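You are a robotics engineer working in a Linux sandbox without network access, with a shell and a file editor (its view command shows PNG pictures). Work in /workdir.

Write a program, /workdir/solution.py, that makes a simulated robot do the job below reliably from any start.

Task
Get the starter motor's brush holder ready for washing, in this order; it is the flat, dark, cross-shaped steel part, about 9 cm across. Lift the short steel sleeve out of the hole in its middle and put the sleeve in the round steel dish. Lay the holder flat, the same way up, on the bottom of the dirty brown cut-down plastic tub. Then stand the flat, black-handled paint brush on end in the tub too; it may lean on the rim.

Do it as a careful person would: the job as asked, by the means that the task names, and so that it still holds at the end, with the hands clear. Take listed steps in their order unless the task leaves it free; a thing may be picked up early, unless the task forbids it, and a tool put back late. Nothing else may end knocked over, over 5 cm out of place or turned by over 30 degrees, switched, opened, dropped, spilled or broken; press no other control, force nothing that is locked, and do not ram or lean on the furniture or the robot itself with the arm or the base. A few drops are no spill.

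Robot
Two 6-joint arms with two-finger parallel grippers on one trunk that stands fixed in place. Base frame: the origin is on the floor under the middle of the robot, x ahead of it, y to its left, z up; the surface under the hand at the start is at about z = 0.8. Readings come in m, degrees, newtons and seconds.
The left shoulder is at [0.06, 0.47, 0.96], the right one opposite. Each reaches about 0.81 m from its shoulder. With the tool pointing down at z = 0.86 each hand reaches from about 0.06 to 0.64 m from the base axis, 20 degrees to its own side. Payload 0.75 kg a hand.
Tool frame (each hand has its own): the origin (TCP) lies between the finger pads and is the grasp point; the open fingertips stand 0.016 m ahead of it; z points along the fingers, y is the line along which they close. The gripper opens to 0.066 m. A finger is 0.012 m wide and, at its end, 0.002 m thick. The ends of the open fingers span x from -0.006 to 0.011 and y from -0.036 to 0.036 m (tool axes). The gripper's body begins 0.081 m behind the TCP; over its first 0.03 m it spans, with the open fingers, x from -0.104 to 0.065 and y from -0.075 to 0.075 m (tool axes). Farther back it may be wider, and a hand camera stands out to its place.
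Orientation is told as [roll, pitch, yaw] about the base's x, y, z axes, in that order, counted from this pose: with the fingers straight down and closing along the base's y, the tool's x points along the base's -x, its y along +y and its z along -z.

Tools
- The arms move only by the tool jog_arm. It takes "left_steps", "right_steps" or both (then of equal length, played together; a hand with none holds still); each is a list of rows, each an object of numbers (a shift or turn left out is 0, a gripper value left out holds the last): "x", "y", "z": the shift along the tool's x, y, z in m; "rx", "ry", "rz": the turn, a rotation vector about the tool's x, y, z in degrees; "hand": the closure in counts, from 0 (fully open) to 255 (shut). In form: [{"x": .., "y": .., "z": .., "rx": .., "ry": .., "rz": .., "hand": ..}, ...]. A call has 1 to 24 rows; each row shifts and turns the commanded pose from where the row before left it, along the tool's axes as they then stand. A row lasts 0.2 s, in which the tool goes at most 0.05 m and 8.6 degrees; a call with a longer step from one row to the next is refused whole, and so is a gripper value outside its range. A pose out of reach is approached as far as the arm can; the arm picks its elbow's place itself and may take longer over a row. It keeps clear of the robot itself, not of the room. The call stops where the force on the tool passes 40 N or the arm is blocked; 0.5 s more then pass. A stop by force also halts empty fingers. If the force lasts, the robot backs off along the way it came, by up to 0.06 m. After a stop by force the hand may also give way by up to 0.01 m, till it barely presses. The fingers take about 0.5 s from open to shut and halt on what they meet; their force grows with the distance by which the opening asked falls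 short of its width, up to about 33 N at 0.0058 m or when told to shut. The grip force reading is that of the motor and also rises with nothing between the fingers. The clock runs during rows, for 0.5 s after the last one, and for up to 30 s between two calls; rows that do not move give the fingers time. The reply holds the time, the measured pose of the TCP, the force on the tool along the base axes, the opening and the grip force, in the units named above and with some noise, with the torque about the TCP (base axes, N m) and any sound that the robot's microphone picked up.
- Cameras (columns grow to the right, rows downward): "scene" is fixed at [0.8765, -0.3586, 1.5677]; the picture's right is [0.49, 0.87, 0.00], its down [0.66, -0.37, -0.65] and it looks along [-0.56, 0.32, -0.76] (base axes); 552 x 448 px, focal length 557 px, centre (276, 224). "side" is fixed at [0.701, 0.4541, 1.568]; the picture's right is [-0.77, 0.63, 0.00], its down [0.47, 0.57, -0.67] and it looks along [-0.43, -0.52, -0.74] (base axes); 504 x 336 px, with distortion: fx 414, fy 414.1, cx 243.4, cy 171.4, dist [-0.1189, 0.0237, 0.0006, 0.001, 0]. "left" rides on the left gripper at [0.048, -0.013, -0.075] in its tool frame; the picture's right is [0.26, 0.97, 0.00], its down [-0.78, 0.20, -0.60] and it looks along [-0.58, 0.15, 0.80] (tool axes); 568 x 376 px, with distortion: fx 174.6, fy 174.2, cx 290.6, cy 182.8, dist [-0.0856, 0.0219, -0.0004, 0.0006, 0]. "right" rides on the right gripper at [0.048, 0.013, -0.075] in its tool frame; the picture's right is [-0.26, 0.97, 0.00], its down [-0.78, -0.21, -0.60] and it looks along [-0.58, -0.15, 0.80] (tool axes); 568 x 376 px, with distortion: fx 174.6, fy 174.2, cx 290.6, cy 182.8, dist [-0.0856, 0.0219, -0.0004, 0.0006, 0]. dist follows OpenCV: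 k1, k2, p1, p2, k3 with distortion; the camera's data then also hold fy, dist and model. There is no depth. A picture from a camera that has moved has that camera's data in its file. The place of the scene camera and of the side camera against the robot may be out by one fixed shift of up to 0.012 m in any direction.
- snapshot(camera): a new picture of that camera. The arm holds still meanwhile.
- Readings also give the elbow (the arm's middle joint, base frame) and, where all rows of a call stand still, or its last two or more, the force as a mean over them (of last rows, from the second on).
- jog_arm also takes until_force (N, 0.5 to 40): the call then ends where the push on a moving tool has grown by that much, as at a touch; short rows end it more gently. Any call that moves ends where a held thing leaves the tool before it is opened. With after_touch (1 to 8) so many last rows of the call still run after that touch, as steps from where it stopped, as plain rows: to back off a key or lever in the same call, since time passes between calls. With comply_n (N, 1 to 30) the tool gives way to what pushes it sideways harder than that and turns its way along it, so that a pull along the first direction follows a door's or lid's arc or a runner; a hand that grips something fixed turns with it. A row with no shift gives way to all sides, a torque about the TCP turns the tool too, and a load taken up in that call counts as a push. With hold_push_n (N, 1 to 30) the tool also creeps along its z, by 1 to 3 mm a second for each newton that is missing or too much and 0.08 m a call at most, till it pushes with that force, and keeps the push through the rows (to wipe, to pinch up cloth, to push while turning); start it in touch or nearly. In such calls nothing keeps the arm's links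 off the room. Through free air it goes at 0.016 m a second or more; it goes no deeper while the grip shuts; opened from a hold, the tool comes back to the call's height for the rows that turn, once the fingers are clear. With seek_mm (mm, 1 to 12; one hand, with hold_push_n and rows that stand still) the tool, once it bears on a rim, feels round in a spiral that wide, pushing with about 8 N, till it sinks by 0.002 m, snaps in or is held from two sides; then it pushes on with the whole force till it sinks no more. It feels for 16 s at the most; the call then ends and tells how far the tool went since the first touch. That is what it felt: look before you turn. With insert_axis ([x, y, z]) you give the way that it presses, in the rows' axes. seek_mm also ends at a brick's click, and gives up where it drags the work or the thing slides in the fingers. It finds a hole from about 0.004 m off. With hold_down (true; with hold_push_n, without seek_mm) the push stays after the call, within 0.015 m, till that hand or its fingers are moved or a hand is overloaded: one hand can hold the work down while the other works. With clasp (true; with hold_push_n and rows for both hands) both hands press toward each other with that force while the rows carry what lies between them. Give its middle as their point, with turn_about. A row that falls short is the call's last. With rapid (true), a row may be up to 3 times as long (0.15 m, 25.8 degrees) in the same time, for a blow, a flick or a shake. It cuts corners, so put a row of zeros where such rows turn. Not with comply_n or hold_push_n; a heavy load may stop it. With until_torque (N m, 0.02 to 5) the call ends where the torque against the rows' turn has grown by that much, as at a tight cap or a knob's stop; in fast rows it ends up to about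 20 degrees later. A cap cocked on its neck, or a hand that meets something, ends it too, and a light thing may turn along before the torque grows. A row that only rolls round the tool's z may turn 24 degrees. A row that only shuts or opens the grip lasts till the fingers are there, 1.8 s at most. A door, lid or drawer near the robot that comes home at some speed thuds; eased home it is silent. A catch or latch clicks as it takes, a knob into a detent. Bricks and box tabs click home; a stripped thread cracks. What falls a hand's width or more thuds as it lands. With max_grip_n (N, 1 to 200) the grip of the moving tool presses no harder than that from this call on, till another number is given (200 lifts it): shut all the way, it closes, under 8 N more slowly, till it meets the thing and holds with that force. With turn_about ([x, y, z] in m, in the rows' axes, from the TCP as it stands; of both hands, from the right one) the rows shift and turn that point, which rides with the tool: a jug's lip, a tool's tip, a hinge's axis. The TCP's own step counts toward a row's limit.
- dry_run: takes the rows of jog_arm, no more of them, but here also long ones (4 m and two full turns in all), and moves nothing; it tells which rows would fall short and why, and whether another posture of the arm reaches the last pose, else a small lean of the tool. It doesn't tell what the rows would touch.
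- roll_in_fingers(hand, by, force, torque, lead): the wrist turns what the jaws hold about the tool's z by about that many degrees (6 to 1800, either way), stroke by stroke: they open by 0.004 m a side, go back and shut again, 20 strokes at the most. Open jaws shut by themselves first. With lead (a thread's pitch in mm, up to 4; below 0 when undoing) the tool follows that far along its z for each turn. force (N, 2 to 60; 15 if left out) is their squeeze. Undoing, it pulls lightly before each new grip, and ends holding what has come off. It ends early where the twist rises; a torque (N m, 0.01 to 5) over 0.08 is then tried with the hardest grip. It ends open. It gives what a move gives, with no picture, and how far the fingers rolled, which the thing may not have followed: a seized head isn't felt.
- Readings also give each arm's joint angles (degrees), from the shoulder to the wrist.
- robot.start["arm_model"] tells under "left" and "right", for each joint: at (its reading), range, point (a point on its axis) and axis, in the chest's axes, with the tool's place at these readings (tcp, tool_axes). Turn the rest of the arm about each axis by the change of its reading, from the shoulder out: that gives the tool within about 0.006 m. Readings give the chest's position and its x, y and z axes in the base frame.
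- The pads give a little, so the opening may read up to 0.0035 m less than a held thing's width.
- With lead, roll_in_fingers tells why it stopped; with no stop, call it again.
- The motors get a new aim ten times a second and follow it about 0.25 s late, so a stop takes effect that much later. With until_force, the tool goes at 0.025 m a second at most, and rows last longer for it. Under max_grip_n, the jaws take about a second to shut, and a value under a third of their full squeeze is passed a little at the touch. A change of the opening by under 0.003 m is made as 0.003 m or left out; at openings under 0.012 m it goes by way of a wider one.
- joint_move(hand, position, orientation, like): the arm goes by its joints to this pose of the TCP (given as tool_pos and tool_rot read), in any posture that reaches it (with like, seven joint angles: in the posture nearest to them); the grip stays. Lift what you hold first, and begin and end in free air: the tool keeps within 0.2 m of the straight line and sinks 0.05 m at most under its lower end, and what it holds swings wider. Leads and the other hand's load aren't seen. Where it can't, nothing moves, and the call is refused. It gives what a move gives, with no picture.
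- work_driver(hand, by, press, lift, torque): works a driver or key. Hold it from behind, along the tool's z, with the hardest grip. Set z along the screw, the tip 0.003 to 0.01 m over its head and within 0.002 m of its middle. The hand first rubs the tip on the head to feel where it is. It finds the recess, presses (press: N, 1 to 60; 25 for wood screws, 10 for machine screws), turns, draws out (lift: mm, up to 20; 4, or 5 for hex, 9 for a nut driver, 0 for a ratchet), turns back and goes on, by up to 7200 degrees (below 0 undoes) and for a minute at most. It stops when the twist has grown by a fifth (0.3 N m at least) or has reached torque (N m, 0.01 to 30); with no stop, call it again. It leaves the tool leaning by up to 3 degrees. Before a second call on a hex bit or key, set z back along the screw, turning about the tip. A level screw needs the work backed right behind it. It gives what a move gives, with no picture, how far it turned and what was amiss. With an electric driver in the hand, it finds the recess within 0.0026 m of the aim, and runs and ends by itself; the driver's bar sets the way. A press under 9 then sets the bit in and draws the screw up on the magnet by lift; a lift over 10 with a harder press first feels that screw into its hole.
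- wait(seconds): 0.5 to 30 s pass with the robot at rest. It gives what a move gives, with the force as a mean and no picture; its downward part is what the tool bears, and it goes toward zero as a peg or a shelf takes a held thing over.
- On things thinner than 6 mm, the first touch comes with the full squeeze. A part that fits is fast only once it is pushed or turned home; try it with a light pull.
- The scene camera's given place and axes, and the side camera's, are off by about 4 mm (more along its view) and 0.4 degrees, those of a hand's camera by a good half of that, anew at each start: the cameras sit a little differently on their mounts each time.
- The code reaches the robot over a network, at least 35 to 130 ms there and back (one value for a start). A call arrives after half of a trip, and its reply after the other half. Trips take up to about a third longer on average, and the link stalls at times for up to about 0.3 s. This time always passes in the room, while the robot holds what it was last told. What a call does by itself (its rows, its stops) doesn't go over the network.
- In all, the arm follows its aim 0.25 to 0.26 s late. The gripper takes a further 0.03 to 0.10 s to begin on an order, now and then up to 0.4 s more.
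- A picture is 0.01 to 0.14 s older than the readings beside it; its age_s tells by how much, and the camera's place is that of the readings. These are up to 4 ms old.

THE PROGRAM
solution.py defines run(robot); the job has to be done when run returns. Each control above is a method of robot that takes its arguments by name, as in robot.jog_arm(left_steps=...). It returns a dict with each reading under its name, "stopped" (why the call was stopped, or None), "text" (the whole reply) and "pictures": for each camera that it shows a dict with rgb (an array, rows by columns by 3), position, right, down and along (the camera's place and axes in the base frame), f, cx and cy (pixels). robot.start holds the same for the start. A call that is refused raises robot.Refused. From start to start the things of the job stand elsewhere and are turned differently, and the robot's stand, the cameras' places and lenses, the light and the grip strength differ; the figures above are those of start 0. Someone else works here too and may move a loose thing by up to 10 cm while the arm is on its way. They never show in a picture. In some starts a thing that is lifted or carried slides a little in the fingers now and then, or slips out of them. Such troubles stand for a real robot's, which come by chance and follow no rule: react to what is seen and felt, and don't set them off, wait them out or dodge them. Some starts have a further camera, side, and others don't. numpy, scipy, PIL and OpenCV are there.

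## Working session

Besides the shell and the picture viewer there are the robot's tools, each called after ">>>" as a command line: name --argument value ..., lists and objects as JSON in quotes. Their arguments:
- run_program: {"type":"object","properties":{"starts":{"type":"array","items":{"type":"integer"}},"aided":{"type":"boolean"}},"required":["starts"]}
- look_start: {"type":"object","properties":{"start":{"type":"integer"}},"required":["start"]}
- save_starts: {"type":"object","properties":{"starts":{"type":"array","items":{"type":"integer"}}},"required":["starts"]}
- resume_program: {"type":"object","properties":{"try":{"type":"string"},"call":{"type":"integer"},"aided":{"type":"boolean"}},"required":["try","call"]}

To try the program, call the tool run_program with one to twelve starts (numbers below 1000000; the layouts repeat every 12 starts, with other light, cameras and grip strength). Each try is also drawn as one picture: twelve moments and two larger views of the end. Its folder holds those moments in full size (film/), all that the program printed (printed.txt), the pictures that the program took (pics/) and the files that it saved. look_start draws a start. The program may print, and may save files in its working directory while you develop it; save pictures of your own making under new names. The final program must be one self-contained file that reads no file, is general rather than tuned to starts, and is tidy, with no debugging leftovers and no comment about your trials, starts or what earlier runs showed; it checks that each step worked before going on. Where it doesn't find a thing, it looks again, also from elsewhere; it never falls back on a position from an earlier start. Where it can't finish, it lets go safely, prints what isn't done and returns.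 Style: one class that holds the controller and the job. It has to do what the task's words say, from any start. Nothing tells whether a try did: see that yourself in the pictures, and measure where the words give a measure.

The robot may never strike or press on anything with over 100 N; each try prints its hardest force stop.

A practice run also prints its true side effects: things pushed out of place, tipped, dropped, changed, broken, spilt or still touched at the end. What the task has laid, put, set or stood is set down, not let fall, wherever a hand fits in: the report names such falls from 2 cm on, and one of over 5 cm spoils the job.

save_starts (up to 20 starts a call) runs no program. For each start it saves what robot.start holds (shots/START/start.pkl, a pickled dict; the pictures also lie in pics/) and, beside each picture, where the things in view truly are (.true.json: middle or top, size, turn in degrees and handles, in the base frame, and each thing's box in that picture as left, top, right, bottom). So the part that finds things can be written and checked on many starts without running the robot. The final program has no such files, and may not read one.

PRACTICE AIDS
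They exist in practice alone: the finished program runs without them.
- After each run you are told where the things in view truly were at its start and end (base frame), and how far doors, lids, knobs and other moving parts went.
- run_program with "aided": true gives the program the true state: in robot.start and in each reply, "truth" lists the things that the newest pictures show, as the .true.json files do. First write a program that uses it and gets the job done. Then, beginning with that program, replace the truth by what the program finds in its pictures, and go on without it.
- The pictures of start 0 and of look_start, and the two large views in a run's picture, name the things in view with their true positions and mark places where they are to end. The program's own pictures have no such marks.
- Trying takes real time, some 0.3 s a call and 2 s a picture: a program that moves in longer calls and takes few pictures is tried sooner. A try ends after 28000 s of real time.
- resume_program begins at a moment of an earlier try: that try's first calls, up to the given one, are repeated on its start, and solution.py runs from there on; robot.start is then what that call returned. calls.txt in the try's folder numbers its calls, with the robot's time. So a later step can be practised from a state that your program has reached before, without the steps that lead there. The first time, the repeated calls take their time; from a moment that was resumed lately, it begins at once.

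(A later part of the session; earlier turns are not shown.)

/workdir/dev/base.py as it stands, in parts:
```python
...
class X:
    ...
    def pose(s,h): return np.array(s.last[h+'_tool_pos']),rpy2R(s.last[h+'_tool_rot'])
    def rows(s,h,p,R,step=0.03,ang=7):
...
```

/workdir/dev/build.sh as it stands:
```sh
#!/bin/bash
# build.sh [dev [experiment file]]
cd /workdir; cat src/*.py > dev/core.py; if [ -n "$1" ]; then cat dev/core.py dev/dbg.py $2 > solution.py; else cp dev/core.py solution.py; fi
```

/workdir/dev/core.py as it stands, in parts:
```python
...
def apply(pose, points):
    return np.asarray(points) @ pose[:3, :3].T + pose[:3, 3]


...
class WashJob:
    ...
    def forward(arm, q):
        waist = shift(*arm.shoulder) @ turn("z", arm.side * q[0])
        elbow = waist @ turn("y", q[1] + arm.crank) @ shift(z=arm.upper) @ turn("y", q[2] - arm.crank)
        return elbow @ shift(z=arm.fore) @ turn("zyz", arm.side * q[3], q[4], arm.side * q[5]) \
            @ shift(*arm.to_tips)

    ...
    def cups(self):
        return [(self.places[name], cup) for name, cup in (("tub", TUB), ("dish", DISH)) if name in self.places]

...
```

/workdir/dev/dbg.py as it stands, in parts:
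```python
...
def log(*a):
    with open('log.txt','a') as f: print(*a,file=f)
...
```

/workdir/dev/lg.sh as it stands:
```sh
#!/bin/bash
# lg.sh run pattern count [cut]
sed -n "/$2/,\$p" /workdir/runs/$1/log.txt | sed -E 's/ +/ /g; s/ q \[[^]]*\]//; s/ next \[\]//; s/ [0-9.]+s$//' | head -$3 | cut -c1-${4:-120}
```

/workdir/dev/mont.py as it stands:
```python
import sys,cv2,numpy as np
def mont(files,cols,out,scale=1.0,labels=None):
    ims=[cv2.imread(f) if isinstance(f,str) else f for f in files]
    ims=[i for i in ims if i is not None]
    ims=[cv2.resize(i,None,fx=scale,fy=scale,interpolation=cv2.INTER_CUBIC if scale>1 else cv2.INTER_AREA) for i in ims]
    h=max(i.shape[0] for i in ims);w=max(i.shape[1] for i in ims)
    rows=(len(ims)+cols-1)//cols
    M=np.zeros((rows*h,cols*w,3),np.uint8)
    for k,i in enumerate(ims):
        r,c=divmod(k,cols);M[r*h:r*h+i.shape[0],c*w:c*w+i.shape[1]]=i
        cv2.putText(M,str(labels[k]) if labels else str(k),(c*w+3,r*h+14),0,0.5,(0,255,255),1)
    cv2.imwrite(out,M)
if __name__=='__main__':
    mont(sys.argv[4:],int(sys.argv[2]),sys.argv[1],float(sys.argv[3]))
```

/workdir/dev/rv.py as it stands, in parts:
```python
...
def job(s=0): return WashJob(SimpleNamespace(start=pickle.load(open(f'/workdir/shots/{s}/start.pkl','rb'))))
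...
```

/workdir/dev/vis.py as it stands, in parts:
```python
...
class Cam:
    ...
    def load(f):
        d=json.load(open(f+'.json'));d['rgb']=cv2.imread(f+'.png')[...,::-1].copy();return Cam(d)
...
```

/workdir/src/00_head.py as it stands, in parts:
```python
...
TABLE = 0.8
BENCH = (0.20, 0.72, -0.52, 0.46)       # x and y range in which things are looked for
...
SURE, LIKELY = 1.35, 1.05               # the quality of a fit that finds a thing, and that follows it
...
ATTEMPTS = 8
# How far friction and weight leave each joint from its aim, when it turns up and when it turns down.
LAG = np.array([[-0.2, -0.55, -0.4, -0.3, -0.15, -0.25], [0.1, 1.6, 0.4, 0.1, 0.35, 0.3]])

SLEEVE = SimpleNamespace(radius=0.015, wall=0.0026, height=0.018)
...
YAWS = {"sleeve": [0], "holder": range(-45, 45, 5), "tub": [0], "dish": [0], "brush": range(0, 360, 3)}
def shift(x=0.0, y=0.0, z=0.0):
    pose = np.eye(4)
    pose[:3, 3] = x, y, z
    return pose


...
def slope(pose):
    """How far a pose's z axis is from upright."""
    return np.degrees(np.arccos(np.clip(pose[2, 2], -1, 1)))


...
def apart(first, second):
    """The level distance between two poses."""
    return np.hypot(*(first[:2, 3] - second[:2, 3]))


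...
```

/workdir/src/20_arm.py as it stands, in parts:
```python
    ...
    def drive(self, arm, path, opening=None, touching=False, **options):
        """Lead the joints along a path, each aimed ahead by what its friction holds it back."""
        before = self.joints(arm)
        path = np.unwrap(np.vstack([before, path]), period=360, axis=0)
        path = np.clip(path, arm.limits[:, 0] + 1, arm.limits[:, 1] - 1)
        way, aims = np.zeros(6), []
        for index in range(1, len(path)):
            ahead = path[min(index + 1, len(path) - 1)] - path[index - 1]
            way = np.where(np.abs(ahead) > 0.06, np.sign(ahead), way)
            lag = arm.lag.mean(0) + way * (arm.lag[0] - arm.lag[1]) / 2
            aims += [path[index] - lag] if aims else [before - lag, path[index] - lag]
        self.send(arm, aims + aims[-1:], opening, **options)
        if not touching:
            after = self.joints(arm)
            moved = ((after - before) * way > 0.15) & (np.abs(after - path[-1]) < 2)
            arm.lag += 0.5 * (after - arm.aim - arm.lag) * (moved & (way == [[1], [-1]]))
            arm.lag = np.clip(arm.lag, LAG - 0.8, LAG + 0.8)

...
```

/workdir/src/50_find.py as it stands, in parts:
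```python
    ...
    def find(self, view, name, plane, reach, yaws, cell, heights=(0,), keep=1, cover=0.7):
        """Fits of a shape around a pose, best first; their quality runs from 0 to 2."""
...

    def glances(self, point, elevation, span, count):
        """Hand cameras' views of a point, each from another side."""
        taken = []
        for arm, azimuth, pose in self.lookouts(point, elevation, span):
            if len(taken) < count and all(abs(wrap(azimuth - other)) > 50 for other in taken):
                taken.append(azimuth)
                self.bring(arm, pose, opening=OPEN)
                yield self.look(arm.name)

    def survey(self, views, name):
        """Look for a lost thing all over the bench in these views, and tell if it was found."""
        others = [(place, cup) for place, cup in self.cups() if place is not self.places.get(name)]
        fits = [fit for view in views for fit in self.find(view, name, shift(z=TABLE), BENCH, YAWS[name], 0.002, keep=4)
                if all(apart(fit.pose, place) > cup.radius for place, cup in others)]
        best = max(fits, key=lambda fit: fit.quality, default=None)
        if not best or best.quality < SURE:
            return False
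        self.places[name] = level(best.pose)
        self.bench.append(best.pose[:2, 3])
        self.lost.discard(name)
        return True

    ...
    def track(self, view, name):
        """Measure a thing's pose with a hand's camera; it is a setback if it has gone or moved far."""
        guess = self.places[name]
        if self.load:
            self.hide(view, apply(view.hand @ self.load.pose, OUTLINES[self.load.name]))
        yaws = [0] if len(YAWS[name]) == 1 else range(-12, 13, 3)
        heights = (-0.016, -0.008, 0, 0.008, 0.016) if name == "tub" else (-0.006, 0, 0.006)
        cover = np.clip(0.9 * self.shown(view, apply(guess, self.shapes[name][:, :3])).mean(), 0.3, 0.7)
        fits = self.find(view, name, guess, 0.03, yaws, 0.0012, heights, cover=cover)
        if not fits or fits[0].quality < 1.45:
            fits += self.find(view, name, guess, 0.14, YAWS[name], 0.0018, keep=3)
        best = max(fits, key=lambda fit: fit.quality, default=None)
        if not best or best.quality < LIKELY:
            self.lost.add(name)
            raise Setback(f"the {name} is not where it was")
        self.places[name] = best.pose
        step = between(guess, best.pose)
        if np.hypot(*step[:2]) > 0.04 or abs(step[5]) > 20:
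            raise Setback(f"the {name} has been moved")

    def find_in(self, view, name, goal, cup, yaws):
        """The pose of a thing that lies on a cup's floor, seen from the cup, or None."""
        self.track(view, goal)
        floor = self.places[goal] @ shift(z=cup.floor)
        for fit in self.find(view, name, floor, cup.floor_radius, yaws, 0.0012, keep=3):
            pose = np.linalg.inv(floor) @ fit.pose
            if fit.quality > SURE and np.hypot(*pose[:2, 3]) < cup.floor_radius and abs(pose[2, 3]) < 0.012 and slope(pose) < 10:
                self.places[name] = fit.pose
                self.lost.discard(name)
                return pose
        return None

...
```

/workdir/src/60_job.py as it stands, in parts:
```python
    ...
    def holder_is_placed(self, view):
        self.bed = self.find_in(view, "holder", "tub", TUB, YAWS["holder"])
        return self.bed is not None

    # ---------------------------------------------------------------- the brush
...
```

```bash
cd /workdir && cat > dev/t_lag.py <<'E'
import sys,glob;sys.path.insert(0,'/workdir/dev')
from rv import *
np.set_printoptions(precision=2)
j=job();rows=[]
for f in sorted(glob.glob('/workdir/runs/01[2-9]_*/drives.pkl')):
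    for d in pickle.load(open(f,'rb')):
        if d['touching'] and d['path'].shape[0]<2: continue
        a=j.arms[d['arm']];P=np.unwrap(np.vstack([d['before'],d['path']]),period=360,axis=0)
        last=P[-1]-P[max(len(P)-4,0)];way=np.sign(last)*(np.abs(last)>.4)*(np.sign(P[-1]-P[-2])==np.sign(last))
        q=d['after'];h=j.forward(a,q)
        if d['touching'] and h[2,3]<P[0,0]*0+j.forward(a,d['before'])[2,3]: continue
        r=lambda p:np.hypot(*(p-a.shoulder)[:2])
        w=apply(h,-a.to_tips);e=a.upper*np.sin(np.radians(q[1]+a.crank));c=apply(h,(0,0,-.12))
        u=(w-a.shoulder)[:2]/r(w);rc=(c-a.shoulder)[:2]@u
        rows.append((f[14:25]+d['arm'][0],way,d['after']-d['aim'],e,r(w),rc,last,q))
keys=sorted({r[0] for r in rows});print(len(rows))
for k in range(6):
  for s in (1,-1):
    R=[r for r in rows if r[1][k]==s];y=np.array([r[2][k] for r in R])
    X=np.array([[1,r[3],r[4]-r[3],r[5]-r[4]] for r in R])
    b=np.linalg.lstsq(X,y,rcond=None)[0];res=y-X@b
    g=np.array([r[0] for r in R]);res2=res-np.array([res[g==x].mean() for x in g])
    print(k,s,len(R),'mean %.2f sd %.2f -> %.2f -> %.2f'%(y.mean(),y.std(),res.std(),res2.std()),b,[round(res[g==x].mean(),2) for x in keys if (g==x).sum()>3] if k in(1,2) else '')
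E
python dev/t_lag.py
```

```text
306
0 1 97 mean -0.22 sd 0.16 -> 0.14 -> 0.14 [ 0.44  0.9  -2.83 -0.5 ] 
0 -1 115 mean -0.12 sd 0.35 -> 0.26 -> 0.23 [ 0.38  1.58 -2.11  0.41] 
1 1 163 mean -0.44 sd 0.27 -> 0.25 -> 0.20 [-1.15  1.36  1.54  0.72] [np.float64(-0.43), np.float64(0.19), np.float64(-0.14), np.float64(-0.05), np.float64(-0.18), np.float64(0.06), np.float64(0.05), np.float64(0.06)]
1 -1 122 mean 1.25 sd 0.70 -> 0.23 -> 0.20 [-0.4   4.82  4.4   1.47] [np.float64(-0.01), np.float64(0.19), np.float64(-0.15), np.float64(-0.02), np.float64(-0.08), np.float64(-0.01), np.float64(-0.04), np.float64(0.01)]
2 1 113 mean -0.46 sd 0.36 -> 0.29 -> 0.26 [ 0.56 -1.56 -3.15  0.09] [np.float64(0.1), np.float64(-0.17), np.float64(0.16), np.float64(0.05), np.float64(0.22), np.float64(-0.1), np.float64(0.0), np.float64(0.01)]
2 -1 182 mean 0.23 sd 0.44 -> 0.40 -> 0.38 [ 2.02 -1.61 -5.04 -1.9 ] [np.float64(0.52), np.float64(0.0), np.float64(-0.1), np.float64(0.0), np.float64(0.34), np.float64(-0.08), np.float64(-0.02), np.float64(-0.04)]
3 1 129 mean 0.14 sd 0.34 -> 0.28 -> 0.24 [ 1.53 -1.25 -4.02 -3.53] 
3 -1 142 mean 0.46 sd 0.39 -> 0.31 -> 0.28 [-0.87 -1.47  5.51 -2.55] 
4 1 160 mean -0.04 sd 0.35 -> 0.28 -> 0.25 [-1.51  1.09  4.55  4.17] 
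4 -1 134 mean 0.47 sd 0.31 -> 0.28 -> 0.26 [-0.54  1.1   2.84  0.85] 
5 1 143 mean -0.37 sd 0.35 -> 0.30 -> 0.29 [ 0.79  1.28 -4.98  2.86] 
5 -1 139 mean -0.04 sd 0.45 -> 0.41 -> 0.38 [-0.15  0.95 -0.17  3.52] 
```

```bash
cd /workdir && python - <<'E'
p='src/00_head.py';s=open(p).read()
s=s.replace('''# How far friction and weight leave each joint from its aim, when it turns up and when it turns down.
LAG = np.array([[-0.2, -0.55, -0.4, -0.3, -0.15, -0.25], [0.1, 1.6, 0.4, 0.1, 0.35, 0.3]])
''','''# How far friction and weight leave each joint from its aim, when its angle grows and when it shrinks,
# and how much that changes for each metre that the wrist is held out.
LAG = np.array([[-0.2, -1.15, -0.45, -0.1, -0.1, -0.3], [0.0, -0.4, 0.3, 0.3, 0.4, 0.1]])
SAG = np.array([[0, 1.45, 0, 0, 0, 0], [0, 4.6, 0, 0, 0, 0]])
''')
open(p,'w').write(s)
p='src/20_arm.py';s=open(p).read()
s=s.replace('''            lag = arm.lag.mean(0) + way * (arm.lag[0] - arm.lag[1]) / 2
''','''            wrist = apply(self.forward(arm, path[index]), -arm.to_tips) - arm.shoulder
            lags = arm.lag + SAG * np.hypot(*wrist[:2])
            lag = lags.mean(0) + way * (lags[0] - lags[1]) / 2
''')
s=s.replace("arm.lag += 0.5 * (after - arm.aim - arm.lag) *","arm.lag += 0.5 * (after - arm.aim - lags) *")
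open(p,'w').write(s)
p='src/50_find.py';s=open(p).read()
s=s.replace('''        others = [(place, cup) for place, cup in self.cups() if place is not self.places.get(name)]
        fits = [fit for view in views for fit in self.find(view, name, shift(z=TABLE), BENCH, YAWS[name], 0.002, keep=4)
                if all(apart(fit.pose, place) > cup.radius for place, cup in others)]
        best = max(fits, key=lambda fit: fit.quality, default=None)
        if not best or best.quality < SURE:
''','''        best = self.best_on_bench(name, [
            fit for view in views for fit in self.find(view, name, shift(z=TABLE), BENCH, YAWS[name], 0.002, keep=4)])
        if not best or best.quality < SURE:
''')
s=s.replace('''    def glances(self''','''    def best_on_bench(self, name, fits):
        """The best of the fits that lie outside the cups, or None."""
        others = [(place, cup) for place, cup in self.cups() if place is not self.places.get(name)]
        return max((fit for fit in fits if all(apart(fit.pose, place) > cup.radius for place, cup in others)),
                   key=lambda fit: fit.quality, default=None)

    def glances(self''')
s=s.replace("fits[0].quality < 1.45:","fits[0].quality < SURE:")
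s=s.replace('''        best = max(fits, key=lambda fit: fit.quality, default=None)
        if not best or best.quality < LIKELY:''','''        best = self.best_on_bench(name, fits)
        if not best or best.quality < LIKELY:''')
s=s.replace('''            if fit.quality > SURE and np.hypot(*pose[:2, 3]) < cup.floor_radius and abs(pose[2, 3]) < 0.012 and slope(pose) < 10:''','''            if fit.quality > LIKELY and np.hypot(*pose[:2, 3]) < cup.floor_radius - 0.01:''')
open(p,'w').write(s)
p='src/60_job.py';s=open(p).read()
s=s.replace("        return self.bed is not None\n","        return self.bed is not None and abs(self.bed[2, 3]) < 0.012 and slope(self.bed) < 10\n")
open(p,'w').write(s)
E
dev/build.sh dev
cat > dev/sm.sh <<'E'
#!/bin/bash
# sm.sh run-prefix : one line per try
for d in /workdir/runs/$1_*; do echo "$(basename $d): $(grep -E "SETBACK|PLAN|STANDING" $d/log.txt | sed -E 's/ +/ /g; s/SETBACK the /!/; s/PLAN (.)[a-z]* (.)[a-z]* side [0-9]* tilt ([-0-9]*) flip (.) pick ([0-9.]*) place ([0-9.inf]*)/\1\2\3f\4(\5,\6)/; s/ STANDING (False|lean [0-9.]*).*/\1/' | uniq -c | sed -E 's/^ *1 //; s/^ *([0-9]+) /\1x/' | tr '\n' ';' | cut -c1-${2:-400})"; done
E
chmod +x dev/sm.sh
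```

```text
(no output)
```

>>> run_program --starts '[21,22,23,24,27,31]' --aided true

```text
start 21: the program ran to its end; ended at 160 s after 79 calls; force stops 0; side effects: none; picture: runs/013_start21/film.png
truly, at the start (base frame, m): keeper sleeve middle [0.41, -0.05, 0.809], turned -90.0 degrees; dish top [0.517, 0.22, 0.814], turned -38.0 degrees; brush holder middle [0.41, -0.05, 0.806], turned -90.0 degrees; wash tub top [0.55, -0.03, 0.804], turned -90.0 degrees; paint brush middle [0.432, -0.306, 0.806], turned -42.0 degrees; cut-down tub middle [0.55, -0.03, 0.837], turned -90.0 degrees; steel parts dish middle [0.517, 0.22, 0.821], turned -38.0 degrees; scrap of emery cloth middle [0.662, -0.215, 0.806], its own corners [[0.646, -0.172, 0.805], [0.642, -0.257, 0.807], [0.679, -0.258, 0.806], [0.682, -0.174, 0.807]], 94% lying open; carbon brush middle [0.678, -0.308, 0.811], turned -80.0 degrees; carbon brush middle [0.69, -0.272, 0.811], turned 10.0 degrees; starter armature middle [0.741, -0.11, 0.834], turned -131.0 degrees; solenoid plunger middle [0.722, -0.205, 0.813], turned -80.0 degrees
truly, at the end (base frame, m): keeper sleeve middle [0.516, 0.217, 0.823], turned -61.0 degrees; dish top [0.517, 0.22, 0.814], turned -38.0 degrees; brush holder middle [0.552, -0.021, 0.81], turned -53.0 degrees; wash tub top [0.543, -0.03, 0.804], turned -89.0 degrees; paint brush middle [0.525, -0.073, 0.902], turned 72.0 degrees; cut-down tub middle [0.543, -0.03, 0.837], turned -89.0 degrees; steel parts dish middle [0.517, 0.22, 0.821], turned -38.0 degrees
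truly, parts that move: centre plate turns from 0 (shut) to 360 (open) degrees: 0 at the start, 0 to 0 on the way, 0 at the end; shift fork turns from 0 (shut) to 22 (open) degrees: -0 at the start, -0 to -0 on the way, -0 at the end; drive pinion slides from 0 (shut) to 15 (open) mm: -0 at the start, -0 to -0 on the way, -0 at the end; spring coil slides from 0 (shut) to 5 (open) mm: 0 at the start, 0 to 0 on the way, 0 at the end
Trying again: the brush was not seen in its place.

start 22: the program ran to its end; ended at 187 s after 91 calls; force stops 0; side effects: none; picture: runs/013_start22/film.png
truly, at the start (base frame, m): keeper sleeve middle [0.41, -0.05, 0.809], turned -90.0 degrees; dish top [0.448, 0.187, 0.814], turned 129.0 degrees; brush holder middle [0.41, -0.05, 0.806], turned -90.0 degrees; wash tub top [0.518, -0.106, 0.804], turned 1.0 degrees; paint brush middle [0.418, -0.274, 0.806], turned 32.0 degrees; cut-down tub middle [0.518, -0.106, 0.837], turned 1.0 degrees; steel parts dish middle [0.448, 0.187, 0.821], turned 129.0 degrees; scrap of emery cloth middle [0.662, -0.215, 0.806], its own corners [[0.646, -0.172, 0.805], [0.642, -0.257, 0.807], [0.679, -0.258, 0.806], [0.682, -0.174, 0.807]], 94% lying open
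truly, at the end (base frame, m): keeper sleeve middle [0.448, 0.185, 0.823], turned -60.0 degrees; dish top [0.448, 0.187, 0.814], turned 129.0 degrees; brush holder middle [0.516, -0.086, 0.81], turned -67.0 degrees; wash tub top [0.506, -0.093, 0.804], turned -1.0 degrees; paint brush middle [0.461, -0.077, 0.902], turned 15.0 degrees; cut-down tub middle [0.506, -0.093, 0.837], turned -1.0 degrees; steel parts dish middle [0.448, 0.187, 0.821], turned 129.0 degrees
truly, parts that move: centre plate turns from 0 (shut) to 360 (open) degrees: 0 at the start, 0 to 0 on the way, 0 at the end; shift fork turns from 0 (shut) to 22 (open) degrees: -0 at the start, -0 to -0 on the way, -0 at the end; drive pinion slides from 0 (shut) to 15 (open) mm: -0 at the start, -0 to -0 on the way, -0 at the end; spring coil slides from 0 (shut) to 5 (open) mm: 0 at the start, 0 to 0 on the way, 0 at the end
Trying again: the brush has to be taken in another grasp.

start 23: the program ran to its end; ended at 173 s after 81 calls; force stops 0; side effects: none; picture: runs/013_start23/film.png
truly, at the start (base frame, m): keeper sleeve middle [0.41, 0.0, 0.809], turned -90.0 degrees; dish top [0.345, 0.269, 0.814], turned 178.0 degrees; brush holder middle [0.41, 0.0, 0.806], turned -90.0 degrees; wash tub top [0.55, 0.02, 0.804], turned -90.0 degrees; paint brush middle [0.386, -0.168, 0.806], turned -56.0 degrees; cut-down tub middle [0.55, 0.02, 0.837], turned -90.0 degrees; steel parts dish middle [0.345, 0.269, 0.821], turned 178.0 degrees; scrap of emery cloth middle [0.662, -0.165, 0.806], its own corners [[0.646, -0.122, 0.805], [0.642, -0.207, 0.807], [0.679, -0.208, 0.806], [0.682, -0.124, 0.807]], 94% lying open
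truly, at the end (base frame, m): keeper sleeve middle [0.344, 0.266, 0.823], turned -82.0 degrees; dish top [0.345, 0.269, 0.814], turned 178.0 degrees; brush holder middle [0.563, 0.014, 0.81], turned -131.0 degrees; wash tub top [0.552, 0.021, 0.804], turned -91.0 degrees; paint brush middle [0.502, 0.01, 0.901], turned 11.0 degrees; cut-down tub middle [0.552, 0.021, 0.837], turned -91.0 degrees; steel parts dish middle [0.345, 0.269, 0.821], turned 178.0 degrees
truly, parts that move: centre plate turns from 0 (shut) to 360 (open) degrees: 0 at the start, 0 to 0 on the way, 0 at the end; shift fork turns from 0 (shut) to 22 (open) degrees: -0 at the start, -0 to -0 on the way, -0 at the end; drive pinion slides from 0 (shut) to 15 (open) mm: -0 at the start, -0 to -0 on the way, -0 at the end; tester switch turns from -18 (shut) to 18 (open) degrees: -17.9 at the start, -17.9 to -17.9 on the way, -17.9 at the end; spring coil slides from 0 (shut) to 5 (open) mm: 0 at the start, 0 to 0 on the way, 0 at the end; spray trigger turns from 0 (shut) to 16 (open) degrees: -0 at the start, -0 to -0 on the way, -0 at the end
Trying again: the brush was not seen in its place.

start 24: the program ran to its end; ended at 177 s after 86 calls; force stops 0; side effects: none; picture: runs/013_start24/film.png
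truly, at the start (base frame, m): keeper sleeve middle [0.41, -0.05, 0.809], turned -90.0 degrees; dish top [0.421, 0.183, 0.814], turned -64.0 degrees; brush holder middle [0.41, -0.05, 0.806], turned -90.0 degrees; wash tub top [0.55, -0.03, 0.804], turned -90.0 degrees; paint brush middle [0.438, -0.294, 0.806], turned -6.0 degrees; cut-down tub middle [0.55, -0.03, 0.837], turned -90.0 degrees; steel parts dish middle [0.421, 0.183, 0.821], turned -64.0 degrees
truly, at the end (base frame, m): keeper sleeve middle [0.424, 0.182, 0.823], turned -78.0 degrees; dish top [0.421, 0.183, 0.814], turned -64.0 degrees; brush holder middle [0.55, -0.022, 0.81], turned -131.0 degrees; wash tub top [0.542, -0.028, 0.804], turned -93.0 degrees; paint brush middle [0.494, -0.036, 0.902], turned 25.0 degrees; cut-down tub middle [0.542, -0.028, 0.837], turned -93.0 degrees; steel parts dish middle [0.421, 0.183, 0.821], turned -64.0 degrees
truly, parts that move: centre plate turns from 0 (shut) to 360 (open) degrees: 0 at the start, 0 to 0 on the way, 0 at the end; shift fork turns from 0 (shut) to 22 (open) degrees: -0 at the start, -0 to -0 on the way, -0 at the end; drive pinion slides from 0 (shut) to 15 (open) mm: -0 at the start, -0 to -0 on the way, -0 at the end; spring coil slides from 0 (shut) to 5 (open) mm: 0 at the start, 0 to 0 on the way, 0 at the end
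Trying again: the holder is not where it was.

start 27: the program ran to its end; ended at 247 s after 120 calls; force stops 0; side effects: none; picture: runs/013_start27/film.png
truly, at the start (base frame, m): keeper sleeve middle [0.36, -0.05, 0.809], turned -90.0 degrees; dish top [0.436, 0.213, 0.814], turned 16.0 degrees; brush holder middle [0.36, -0.05, 0.806], turned -90.0 degrees; wash tub top [0.5, -0.03, 0.804], turned -90.0 degrees; paint brush middle [0.313, -0.278, 0.806], turned -156.0 degrees; cut-down tub middle [0.5, -0.03, 0.837], turned -90.0 degrees; steel parts dish middle [0.436, 0.213, 0.821], turned 16.0 degrees; scrap of emery cloth middle [0.612, -0.215, 0.806], its own corners [[0.596, -0.172, 0.805], [0.592, -0.257, 0.807], [0.629, -0.258, 0.806], [0.632, -0.174, 0.807]], 94% lying open; taped carton middle [0.655, 0.013, 0.818], turned -89.0 degrees; carbon brush middle [0.64, -0.272, 0.811], turned 10.0 degrees; starter armature middle [0.691, -0.11, 0.834], turned -131.0 degrees; carbon brush middle [0.628, -0.308, 0.811], turned -80.0 degrees; solenoid plunger middle [0.672, -0.205, 0.813], turned -80.0 degrees
truly, at the end (base frame, m): keeper sleeve middle [0.435, 0.211, 0.823], turned -57.0 degrees; dish top [0.436, 0.213, 0.814], turned 16.0 degrees; brush holder middle [0.508, -0.032, 0.81], turned -65.0 degrees; wash tub top [0.499, -0.041, 0.804], turned -92.0 degrees; paint brush middle [0.506, -0.01, 0.865], turned -103.0 degrees; cut-down tub middle [0.499, -0.041, 0.837], turned -92.0 degrees; steel parts dish middle [0.436, 0.213, 0.821], turned 16.0 degrees; tester switch middle [0.618, 0.482, 0.824], turned to -17.9 degrees (shut -18.0, open 18.0); scrap of emery cloth middle [0.612, -0.215, 0.806], its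 own corners [[0.596, -0.172, 0.805], [0.592, -0.257, 0.807], [0.629, -0.258, 0.806], [0.632, -0.174, 0.807]], 94% lying open
truly, parts that move: centre plate turns from 0 (shut) to 360 (open) degrees: 0 at the start, 0 to 0 on the way, 0 at the end; shift fork turns from 0 (shut) to 22 (open) degrees: -0 at the start, -0 to -0 on the way, -0 at the end; drive pinion slides from 0 (shut) to 15 (open) mm: -0 at the start, -0 to -0 on the way, -0 at the end; spring coil slides from 0 (shut) to 5 (open) mm: 0 at the start, 0 to 0 on the way, 0 at the end; tester switch turns from -18 (shut) to 18 (open) degrees: -17.9 at the start, -17.9 to -17.9 on the way, -17.9 at the end; spray trigger turns from 0 (shut) to 16 (open) degrees: -0 at the start, -0 to -0 on the way, -0 at the end
Trying again: the holder has been moved.
Trying again: the brush was not seen in its place.
Trying again: the brush is not where it was.
Trying again: the brush is not where it was.
Trying again: the brush is not where it was.
Trying again: the brush is not where it was.
Trying again: the brush is not where it was.
Trying again: the brush is not where it was.
Trying again: the brush is not where it was.
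Not done: the brush is not in the tub.

start 31: the program ran to its end; ended at 171 s after 83 calls; force stops 0; side effects: none; picture: runs/013_start31/film.png
truly, at the start (base frame, m): keeper sleeve middle [0.36, -0.1, 0.809], turned -90.0 degrees; dish top [0.393, 0.114, 0.814], turned 24.0 degrees; brush holder middle [0.36, -0.1, 0.806], turned -90.0 degrees; wash tub top [0.5, -0.08, 0.804], turned -90.0 degrees; paint brush middle [0.372, -0.276, 0.806], turned -81.0 degrees; cut-down tub middle [0.5, -0.08, 0.837], turned -90.0 degrees; steel parts dish middle [0.393, 0.114, 0.821], turned 24.0 degrees; scrap of emery cloth middle [0.612, -0.265, 0.806], its own corners [[0.596, -0.222, 0.805], [0.592, -0.307, 0.807], [0.629, -0.308, 0.806], [0.632, -0.224, 0.807]], 94% lying open; carbon brush middle [0.628, -0.358, 0.811], turned -80.0 degrees; carbon brush middle [0.64, -0.322, 0.811], turned 10.0 degrees; solenoid plunger middle [0.672, -0.255, 0.813], turned -80.0 degrees; starter armature middle [0.691, -0.16, 0.834], turned -131.0 degrees; shift fork middle [0.717, -0.138, 0.868], turned to -0.0 degrees (shut 0.0, open 22.0); centre plate middle [0.707, -0.141, 0.839], turned to 0.0 degrees (shut 0.0, open 360.0); rubber ring middle [0.722, -0.233, 0.806], turned -90.0 degrees; shaft cap middle [0.734, -0.27, 0.811], turned -90.0 degrees
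truly, at the end (base frame, m): keeper sleeve middle [0.394, 0.113, 0.823], turned -73.0 degrees; dish top [0.393, 0.114, 0.814], turned 24.0 degrees; brush holder middle [0.511, -0.063, 0.81], turned -77.0 degrees; wash tub top [0.503, -0.075, 0.804], turned -87.0 degrees; paint brush middle [0.478, -0.112, 0.902], turned 66.0 degrees; cut-down tub middle [0.503, -0.075, 0.837], turned -87.0 degrees; steel parts dish middle [0.393, 0.114, 0.821], turned 24.0 degrees; carbon brush middle [0.628, -0.358, 0.811], turned -80.0 degrees; scrap of emery cloth middle [0.612, -0.265, 0.806], its own corners [[0.596, -0.222, 0.805], [0.592, -0.307, 0.807], [0.629, -0.308, 0.806], [0.632, -0.224, 0.807]], 94% lying open; carbon brush middle [0.64, -0.322, 0.811], turned 10.0 degrees
truly, parts that move: shift fork turns from 0 (shut) to 22 (open) degrees: -0 at the start, -0 to -0 on the way, -0 at the end; centre plate turns from 0 (shut) to 360 (open) degrees: 0 at the start, 0 to 0 on the way, 0 at the end; drive pinion slides from 0 (shut) to 15 (open) mm: -0 at the start, -0 to -0 on the way, -0 at the end; spring coil slides from 0 (shut) to 5 (open) mm: 0 at the start, 0 to 0 on the way, 0 at the end; tester switch turns from -18 (shut) to 18 (open) degrees: -17.9 at the start, -17.9 to -17.9 on the way, -17.9 at the end
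Trying again: the brush was not seen in its place.
```

```bash
cd /workdir && dev/sm.sh 013; dev/lg.sh 013_start27 "PLAN brush" 75 135 | tail -55 | grep -v "^ find tub"
```

```text
013_start21: sl28f0(0.10,0.01);hr30f1(0.01,1.03);br35f1(0.03,0.49);3xFalse;!brush was not seen in its place;lean 17.2;
013_start22: sl28f0(0.07,0.01);hr26f1(0.01,0.04);br17f0(0.05,inf);!brush has to be taken in another grasp;br35f1(0.13,0.29);lean 9.3;
013_start23: sl20f0(0.01,0.01);hl30f1(0.03,2.43);br35f1(0.01,1.85);3xFalse;!brush was not seen in its place;False;lean 14.8;
013_start24: sl28f0(0.03,0.01);hr30f1(0.01,1.65);!holder is not where it was;hr30f1(0.05,0.88);br35f1(0.17,0.43);lean 10.9;
013_start27: sl20f0(0.04,0.00);hr30f1(0.01,0.11);!holder has been moved;hr30f1(0.01,0.11);br35f1(0.03,0.30);False;lean 53.1;lean 47.6;!brush was not seen in its place;br17f1(0.51,0.64);!brush is not where it was;lean 52.7;lean 50.6;br17f1(0.91,0.62);!brush is not where it was;lean 51.2;lean 51.1;br17f1(1.04,0.62);!brush is not where it was;lean 52.9;lean 50.5;br17f1(0.86,0.61);!brush is not where it was;lean 5
013_start31: sl28f0(0.32,0.01);hr26f1(0.01,0.02);br35f1(0.02,0.42);3xFalse;!brush was not seen in its place;False;lean 15.6;
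 NOTE foot r 134.1 z 99.4 az -138 lean -13.5 | centre err [ 0.2 3.6 11.2] lean err 0.5
 TRUE brush [0.497, -0.044, 0.989] yaw -89.0 tilt 81 z [0.891, 1.088]
 66 straight r t128 at [ 496. -35. 1024.] err [-0.7 -1.9 -2.4] [-0.3 0.4 0.5] F [-16.6, -10.7, -3.8] w 0.0133 
 TRUE brush [0.501, -0.045, 0.919] yaw -85.0 tilt 81 z [0.82, 1.018]
 67 straight r t131 at [498. -34. 954.] err [ 0.8 -1.6 -2.1] [0.2 0.1 0.2] F [1.6, 0.8, 6.2] w 0.0133 
 68 look right
 NOTE foot r 23.2 z 13.8 az -82 lean -5.3 | centre err [ 0.1 1.5 -3.2] lean err 3.7
 TRUE holder [0.509, -0.03, 0.81] yaw -65.0 tilt 0 z [0.804, 0.817]
 TRUE brush [0.494, -0.071, 0.928] yaw -95.0 tilt 84 z [0.829, 1.026]
 TRUE tub [0.5, -0.039, 0.837] yaw -92.0 tilt 0 z [0.8, 0.874]
 69 straight r t135 at [491. -62. 964.] err [ 0.3 1. -0.7] [ 0.1 -0.1 -0. ] F [17.7, 12.2, -3.6] w 0.0133 
 NOTE foot r 42.8 z 21.3 az -100 lean -1.9 | centre err [-0.7 -6.9 -4.2] lean err 4.1
 TRUE holder [0.508, -0.032, 0.81] yaw -65.0 tilt 0 z [0.804, 0.817]
 TRUE brush [0.492, -0.071, 0.908] yaw -96.0 tilt 84 z [0.809, 1.007]
 70 straight r t137 at [490. -62. 945.] err [-0. 0.5 -0.6] [-0. 0. 0.3] F [2.5, 0.8, 5.2] w 0.0133 
 NOTE foot r 42.5 z 2.4 az -101 lean -2.0 | centre err [ 1. -6.4 -3.1] lean err 4.0
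 TRUE brush [0.491, -0.085, 0.904] yaw 71.0 tilt 95 z [0.805, 1.003]
 71 straight r t140 at [487. -81. 944.] err [ 0. 0.9 -2. ] [0.4 0.2 0.3] F [13.5, 8.9, -7.0] w 0.0133 
 NOTE foot r 33.5 z 2.0 az -100 lean 9.8 | centre err [ 0.2 -3.5 -0.9] lean err 4.8
 TRUE brush [0.492, -0.085, 0.902] yaw 74.0 tilt 95 z [0.804, 1.001]
 TRUE tub [0.499, -0.041, 0.837] yaw -92.0 tilt 0 z [0.8, 0.874]
 72 straight r t141 at [488. -82. 942.] err [1.8 0.8 3.8] [ 0.4 -0.5 0.3] F [1.0, 1.9, 7.6] w 0.0133 
 NOTE foot r 31.9 z 1.1 az -97 lean 10.5 | centre err [-0.2 -5.3 -0.1] lean err 5.5
 TRUE brush [0.506, -0.01, 0.865] yaw -103.0 tilt 36 z [0.801, 0.928]
 74 grip 0.040 r t144 at [488. -82. 943.] err [ 0.2 -0. 0.4] [ 0.1 0. -0.3] F [2.5, 2.7, -0.5] w 0.0402 
 75 straight r t148 at [ 473. -169. 987.] err [ 0.1 0.2 -1.1] [ 0.1 -0.1 -0.1] F [15.1, 6.7, -4.4] w 0.0402 
 76 look right
 STANDING False
 77 swing r t153 at [ 478. -170. 1012.] err [-1.9 -0.6 -1.8] [-0.3 0.2 0.1] F [3.1, 0.3, -6.9] w 0.0659 
 78 look right
 STANDING lean 53.1 centre [ 8.2 34.6 63.8]
 79 swing r t158 at [ 366. -91. 1014.] err [-0.3 -0.6 -0.3] [0.1 0. 0.1] F [7.3, 13.9, -0.7] w 0.0659 
 80 look right
 STANDING lean 47.6 centre [ 6.4 31. 65.5]
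SETBACK the brush was not seen in its place
ATTEMPT brush
PLAN brush right side 0 tilt 17 flip 1 pick 0.51 place 0.64
 81 swing r t163 at [487. -94. 967.] err [-0.8 0.1 1.1] [ 0.1 -0.3 -0.1] F [-16.4, -11.2, -3.5] w 0.0402 
 82 look right
 find brush r0.03 0.43/0.89 [509. -1.6 848.8] yaw -105.4 slope 43.6
 find brush r0.14 0.35/0.85 [508.4 -3.4 851.8] yaw -105.3 slope 47.5 next [0.9, 0.87]
SETBACK the brush is not where it was
ATTEMPT brush
 83 swing r t166 at [ 449. -175. 1011.] err [-1.1 -0.3 -0.7] [-0.1 0. 0.4] F [16.5, 7.1, 0.7] w 0.0659 
 84 look right
 STANDING lean 52.7 centre [ 4.8 29.1 66.3]
 85 swing r t172 at [ 368. -34. 1015.] err [-1.4 1.6 0.8] [ 0.2 -0.1 0.1] F [-5.5, -22.6, -6.1] w 0.0659 
 86 look right
 STANDING lean 50.6 centre [15.6 31.4 57.7]
```

```bash
cd /workdir && for d in runs/013_* runs/012_start1[68]; do echo "$d: $(sed -n '/PLAN brush.*flip 1/,/STANDING/p' $d/log.txt | grep -E "NOTE|find tub" | head -8 | sed -E 's/ +/ /g; s/ NOTE foot r ([0-9.]*) z ([-0-9.]*).* centre err (.*) lean err (.*)/\3 L\4;/; s/ find tub r[0-9.]* ([0-9./]*) .*slope ([0-9.]*).*/T\1 s\2/' | tr '\n' ' ')"; done; grep -h "TRUE brush" runs/013_start2[1234]/log.txt runs/013_start31/log.txt | grep -E "z \[0.80[0-9], (0.99|1.00)" | sed -E 's/ +/ /g'
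```

```text
runs/013_start21: T0.90/0.96 s6.2 [-2.6 12.6 9.7] L0.6; T0.86/0.85 s6.8 [ 1.4 4.7 -1.2] L2.5; [-2.9 -5.2 1. ] L3.1; [-1.3 -6.4 0.9] L3.2; [ 4.2 -8.8 5. ] L4.2; [ 3.7 -9.3 5. ] L4.0; 
runs/013_start22: T0.81/0.98 s6.0 [-1.4 8.7 1.5] L0.2; T0.90/1.00 s5.2 [ 3.3 -1.4 -3.2] L-0.1; [-0.6 -1.5 -7.1] L0.2; [-1.5 -2. -7.3] L0.4; [ -3.2 -3.5 -10.6] L0.3; [ -5.5 -1.7 -10.3] L0.6; 
runs/013_start23: T0.64/0.96 s2.9 [-10.9 0.1 -8.5] L-9.2; T0.76/0.90 s0.2 [-11.4 -2.9 2.7] L-10.6; [-11.5 -1.2 4.6] L-9.6; [-9.7 -0. 5.3] L-6.5; [-9.5 3.3 6.5] L-4.6; [-6.6 5.3 6.2] L-3.9; 
runs/013_start24: T0.79/1.00 s2.8 [15. -3.5 1.7] L-2.8; T0.88/0.97 s0.7 [2.7 0.9 0.2] L-0.6; [-0.8 1.4 -0.1] L-1.2; [-0.4 1.8 -0.2] L-0.9; [-2.6 0.4 0.4] L-0.4; [-2.8 1.3 0. ] L0.2; 
runs/013_start27: T0.85/0.96 s0.4 [ 0.2 3.6 11.2] L0.5; T0.89/0.88 s3.2 [ 0.1 1.5 -3.2] L3.7; [-0.7 -6.9 -4.2] L4.1; [ 1. -6.4 -3.1] L4.0; [ 0.2 -3.5 -0.9] L4.8; [-0.2 -5.3 -0.1] L5.5; 
runs/013_start31: T0.82/0.97 s3.4 [-3.8 -0.4 0.5] L-6.0; T0.84/0.94 s2.1 [-0.3 -3.8 1.3] L-5.2; [ 2.6 -6. 2.5] L-6.1; [ 2.7 -6.6 1.5] L-4.6; [ 6. -10.9 0.5] L-5.2; [ 6.1 -10.3 -0.2] L-4.3; 
runs/012_start16: T0.83/0.97 s1.4 [ 1.8 2.4 -1.8] L-4.8; T0.50/0.69 s1.1 T0.38/0.69 s1.1 [ 0.5 0.8 -0.9] L-3.6; [-0.7 2.1 0. ] L-4.3; [-1.8 3. 0.6] L-4.1; [-4.3 2.4 1.1] L-3.7; 
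runs/012_start18: T0.66/0.83 s2.1 [ 0.6 -9.3 15.3] L-5.4; T0.43/0.54 s1.8 T0.31/0.60 s6.6  find tub rall 0.82/0.99 [496.3 -28.2 803.3] yaw -0.0 slope 1.6 next [0.69, 0.58] 0.2s T0.72/0.89 s1.6 [-0.3 -7.3 11. ] L-5.4; T0.46/0.57 s3.6 
 TRUE brush [0.532, -0.06, 0.904] yaw -112.0 tilt 85 z [0.805, 1.003]
 TRUE brush [0.525, -0.07, 0.902] yaw 70.0 tilt 96 z [0.804, 1.001]
 TRUE brush [0.525, -0.068, 0.902] yaw 68.0 tilt 97 z [0.803, 1.001]
 TRUE brush [0.461, -0.077, 0.902] yaw 17.0 tilt 99 z [0.802, 1.002]
 TRUE brush [0.502, 0.01, 0.901] yaw 11.0 tilt 107 z [0.804, 0.997]
 TRUE brush [0.507, -0.037, 0.907] yaw 130.0 tilt 89 z [0.808, 1.006]
 TRUE brush [0.494, -0.035, 0.902] yaw 25.0 tilt 100 z [0.803, 1.001]
 TRUE brush [0.486, -0.103, 0.908] yaw 62.0 tilt 93 z [0.809, 1.007]
 TRUE brush [0.48, -0.111, 0.904] yaw 71.0 tilt 105 z [0.807, 1.001]
 TRUE brush [0.478, -0.112, 0.902] yaw 66.0 tilt 106 z [0.805, 0.999]
```

```bash
cd /workdir && for r in 013_start23 013_start31 012_start16; do echo $r; sed -n '/PLAN brush.*flip 1/,/STANDING/p' runs/$r/log.txt | grep -E "TRUE brush|grip|find brush|swing" | head -12 | sed -E 's/ +/ /g; s/err.*q/q/' | cut -c1-120; done
```

```text
013_start23
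 47 swing l t100 at [ 279. 400. 1027.] q [ 17. -24. 117. 1. 86. 2.] F [11.1, -3.9, 3.5] w 0.0238 
 48 swing r t104 at [ 376. -172. 933.] q [ 59. 26. 83. -32. 87. -60.] F [-8.8, -14.7, -1.4] w 0.04 
 find brush r0.03 0.61/0.85 [ 403.6 -172.6 796.3] yaw -58.0 slope 3.0 next [] 0.2s
 find brush r0.03 0.70/0.78 [ 397.9 -172.6 796.7] yaw -57.6 slope 2.9 next [] 0.2s
 find brush r0.03 0.76/0.84 [ 397.4 -173.5 796.6] yaw -57.3 slope 5.2 next [] 0.2s
 TRUE brush [0.395, -0.164, 0.807] yaw -55.0 tilt 0 z [0.8, 0.813]
 56 grip 0.000 r t117 at [ 380. -132. 811.] q [ 62. 45. 76. -36. 81. -46.] F [-2.1, -5.4, 0.2] w 0.0132 
 TRUE brush [0.39, -0.167, 0.824] yaw -55.0 tilt 1 z [0.816, 0.832]
 TRUE brush [0.391, -0.166, 0.843] yaw -55.0 tilt 1 z [0.835, 0.851]
 TRUE brush [0.513, -0.075, 0.992] yaw -157.0 tilt 84 z [0.893, 1.091]
 59 swing r t126 at [ 518. -73. 1032.] q [ 47. 26. 64. -20. 57. 33.] F [0.8, 2.9, -6.6] w 0.0132 
 TRUE brush [0.555, 0.02, 1.005] yaw 12.0 tilt 95 z [0.906, 1.104]
013_start31
 49 swing r t101 at [ 379. -262. 930.] q [ 47. 23. 88. -25. 93. -45.] F [11.5, 12.5, -2.2] w 0.0397 
 find brush r0.03 0.63/0.90 [ 363.9 -272.3 773.8] yaw -82.8 slope 3.6 next [] 0.2s
 find brush r0.03 0.65/0.94 [ 365.6 -280. 777.9] yaw -84.3 slope 6.3 next [] 0.2s
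 find brush r0.03 0.81/0.89 [ 365.5 -284.6 779.5] yaw -83.8 slope 5.0 next [] 0.2s
 TRUE brush [0.379, -0.275, 0.807] yaw -80.0 tilt 1 z [0.799, 0.814]
 57 grip 0.000 r t114 at [ 365. -234. 800.] q [ 52. 40. 89. -26. 82. -34.] F [1.5, 0.4, -0.1] w 0.0133 
 TRUE brush [0.375, -0.284, 0.819] yaw -81.0 tilt 1 z [0.81, 0.828]
 TRUE brush [0.374, -0.283, 0.856] yaw -82.0 tilt 1 z [0.848, 0.865]
 TRUE brush [0.553, -0.182, 0.977] yaw -106.0 tilt 83 z [0.878, 1.076]
 60 swing r t123 at [ 559. -178. 1028.] q [ 18. 24. 72. 40. 60. -64.] F [-7.5, -2.4, -0.1] w 0.0133 
 TRUE brush [0.506, -0.081, 1.007] yaw -77.0 tilt 89 z [0.908, 1.106]
 TRUE brush [0.503, -0.079, 0.935] yaw -85.0 tilt 88 z [0.836, 1.034]
012_start16
199 swing l t326 at [ 278. 399. 1036.] q [ 18. -25. 116. 0. 87. 2.] F [10.1, -5.0, 3.8] w 0.0238 
200 swing r t331 at [ 480. -136. 932.] q [ 52. 30. 76. -37. 68. -92.] F [-11.2, -14.6, 0.1] w 0.0396 
 find brush r0.03 0.74/0.98 [ 498.3 -141. 795.5] yaw -23.8 slope 1.0 next [] 0.2s
 find brush r0.03 0.76/0.85 [ 495.9 -139.9 797.1] yaw -23.4 slope 1.4 next [] 0.2s
 find brush r0.03 0.67/0.82 [ 495.6 -139.3 799.6] yaw -23.0 slope 1.0 next [] 0.2s
208 grip 0.000 r t344 at [ 457. -121. 808.] q [ 54. 39. 85. -43. 54. -77.] F [2.7, 5.1, 2.3] w 0.0132 
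 TRUE brush [0.492, -0.147, 0.82] yaw -23.0 tilt 3 z [0.809, 0.832]
 TRUE brush [0.488, -0.147, 0.87] yaw -22.0 tilt 4 z [0.857, 0.883]
 TRUE brush [0.485, -0.15, 0.871] yaw -22.0 tilt 6 z [0.857, 0.885]
 TRUE brush [0.501, -0.091, 0.971] yaw -164.0 tilt 80 z [0.872, 1.069]
213 swing r t356 at [ 510. -85. 1015.] q [ 46. 21. 76. -23. 46. 37.] F [-0.5, 1.5, -7.5] w 0.0132 
 TRUE brush [0.541, 0.014, 0.998] yaw -154.0 tilt 86 z [0.899, 1.097]
```

```bash
cd /workdir && for r in 21 23 31; do grep -B3 "STANDING" runs/013_start$r/log.txt | grep -E "look" | awk '{printf "%s,",$1}'; echo; done
```

```text
71,73,75,77,
71,73,75,77,79,
72,74,76,78,80,
```

```bash
cd /workdir && python dev/rv.py 4 0.9 013_start21:71,73,75,77 013_start23:71,73,75,79 013_start31:72,74,76,80
```

```text
(no output)
```

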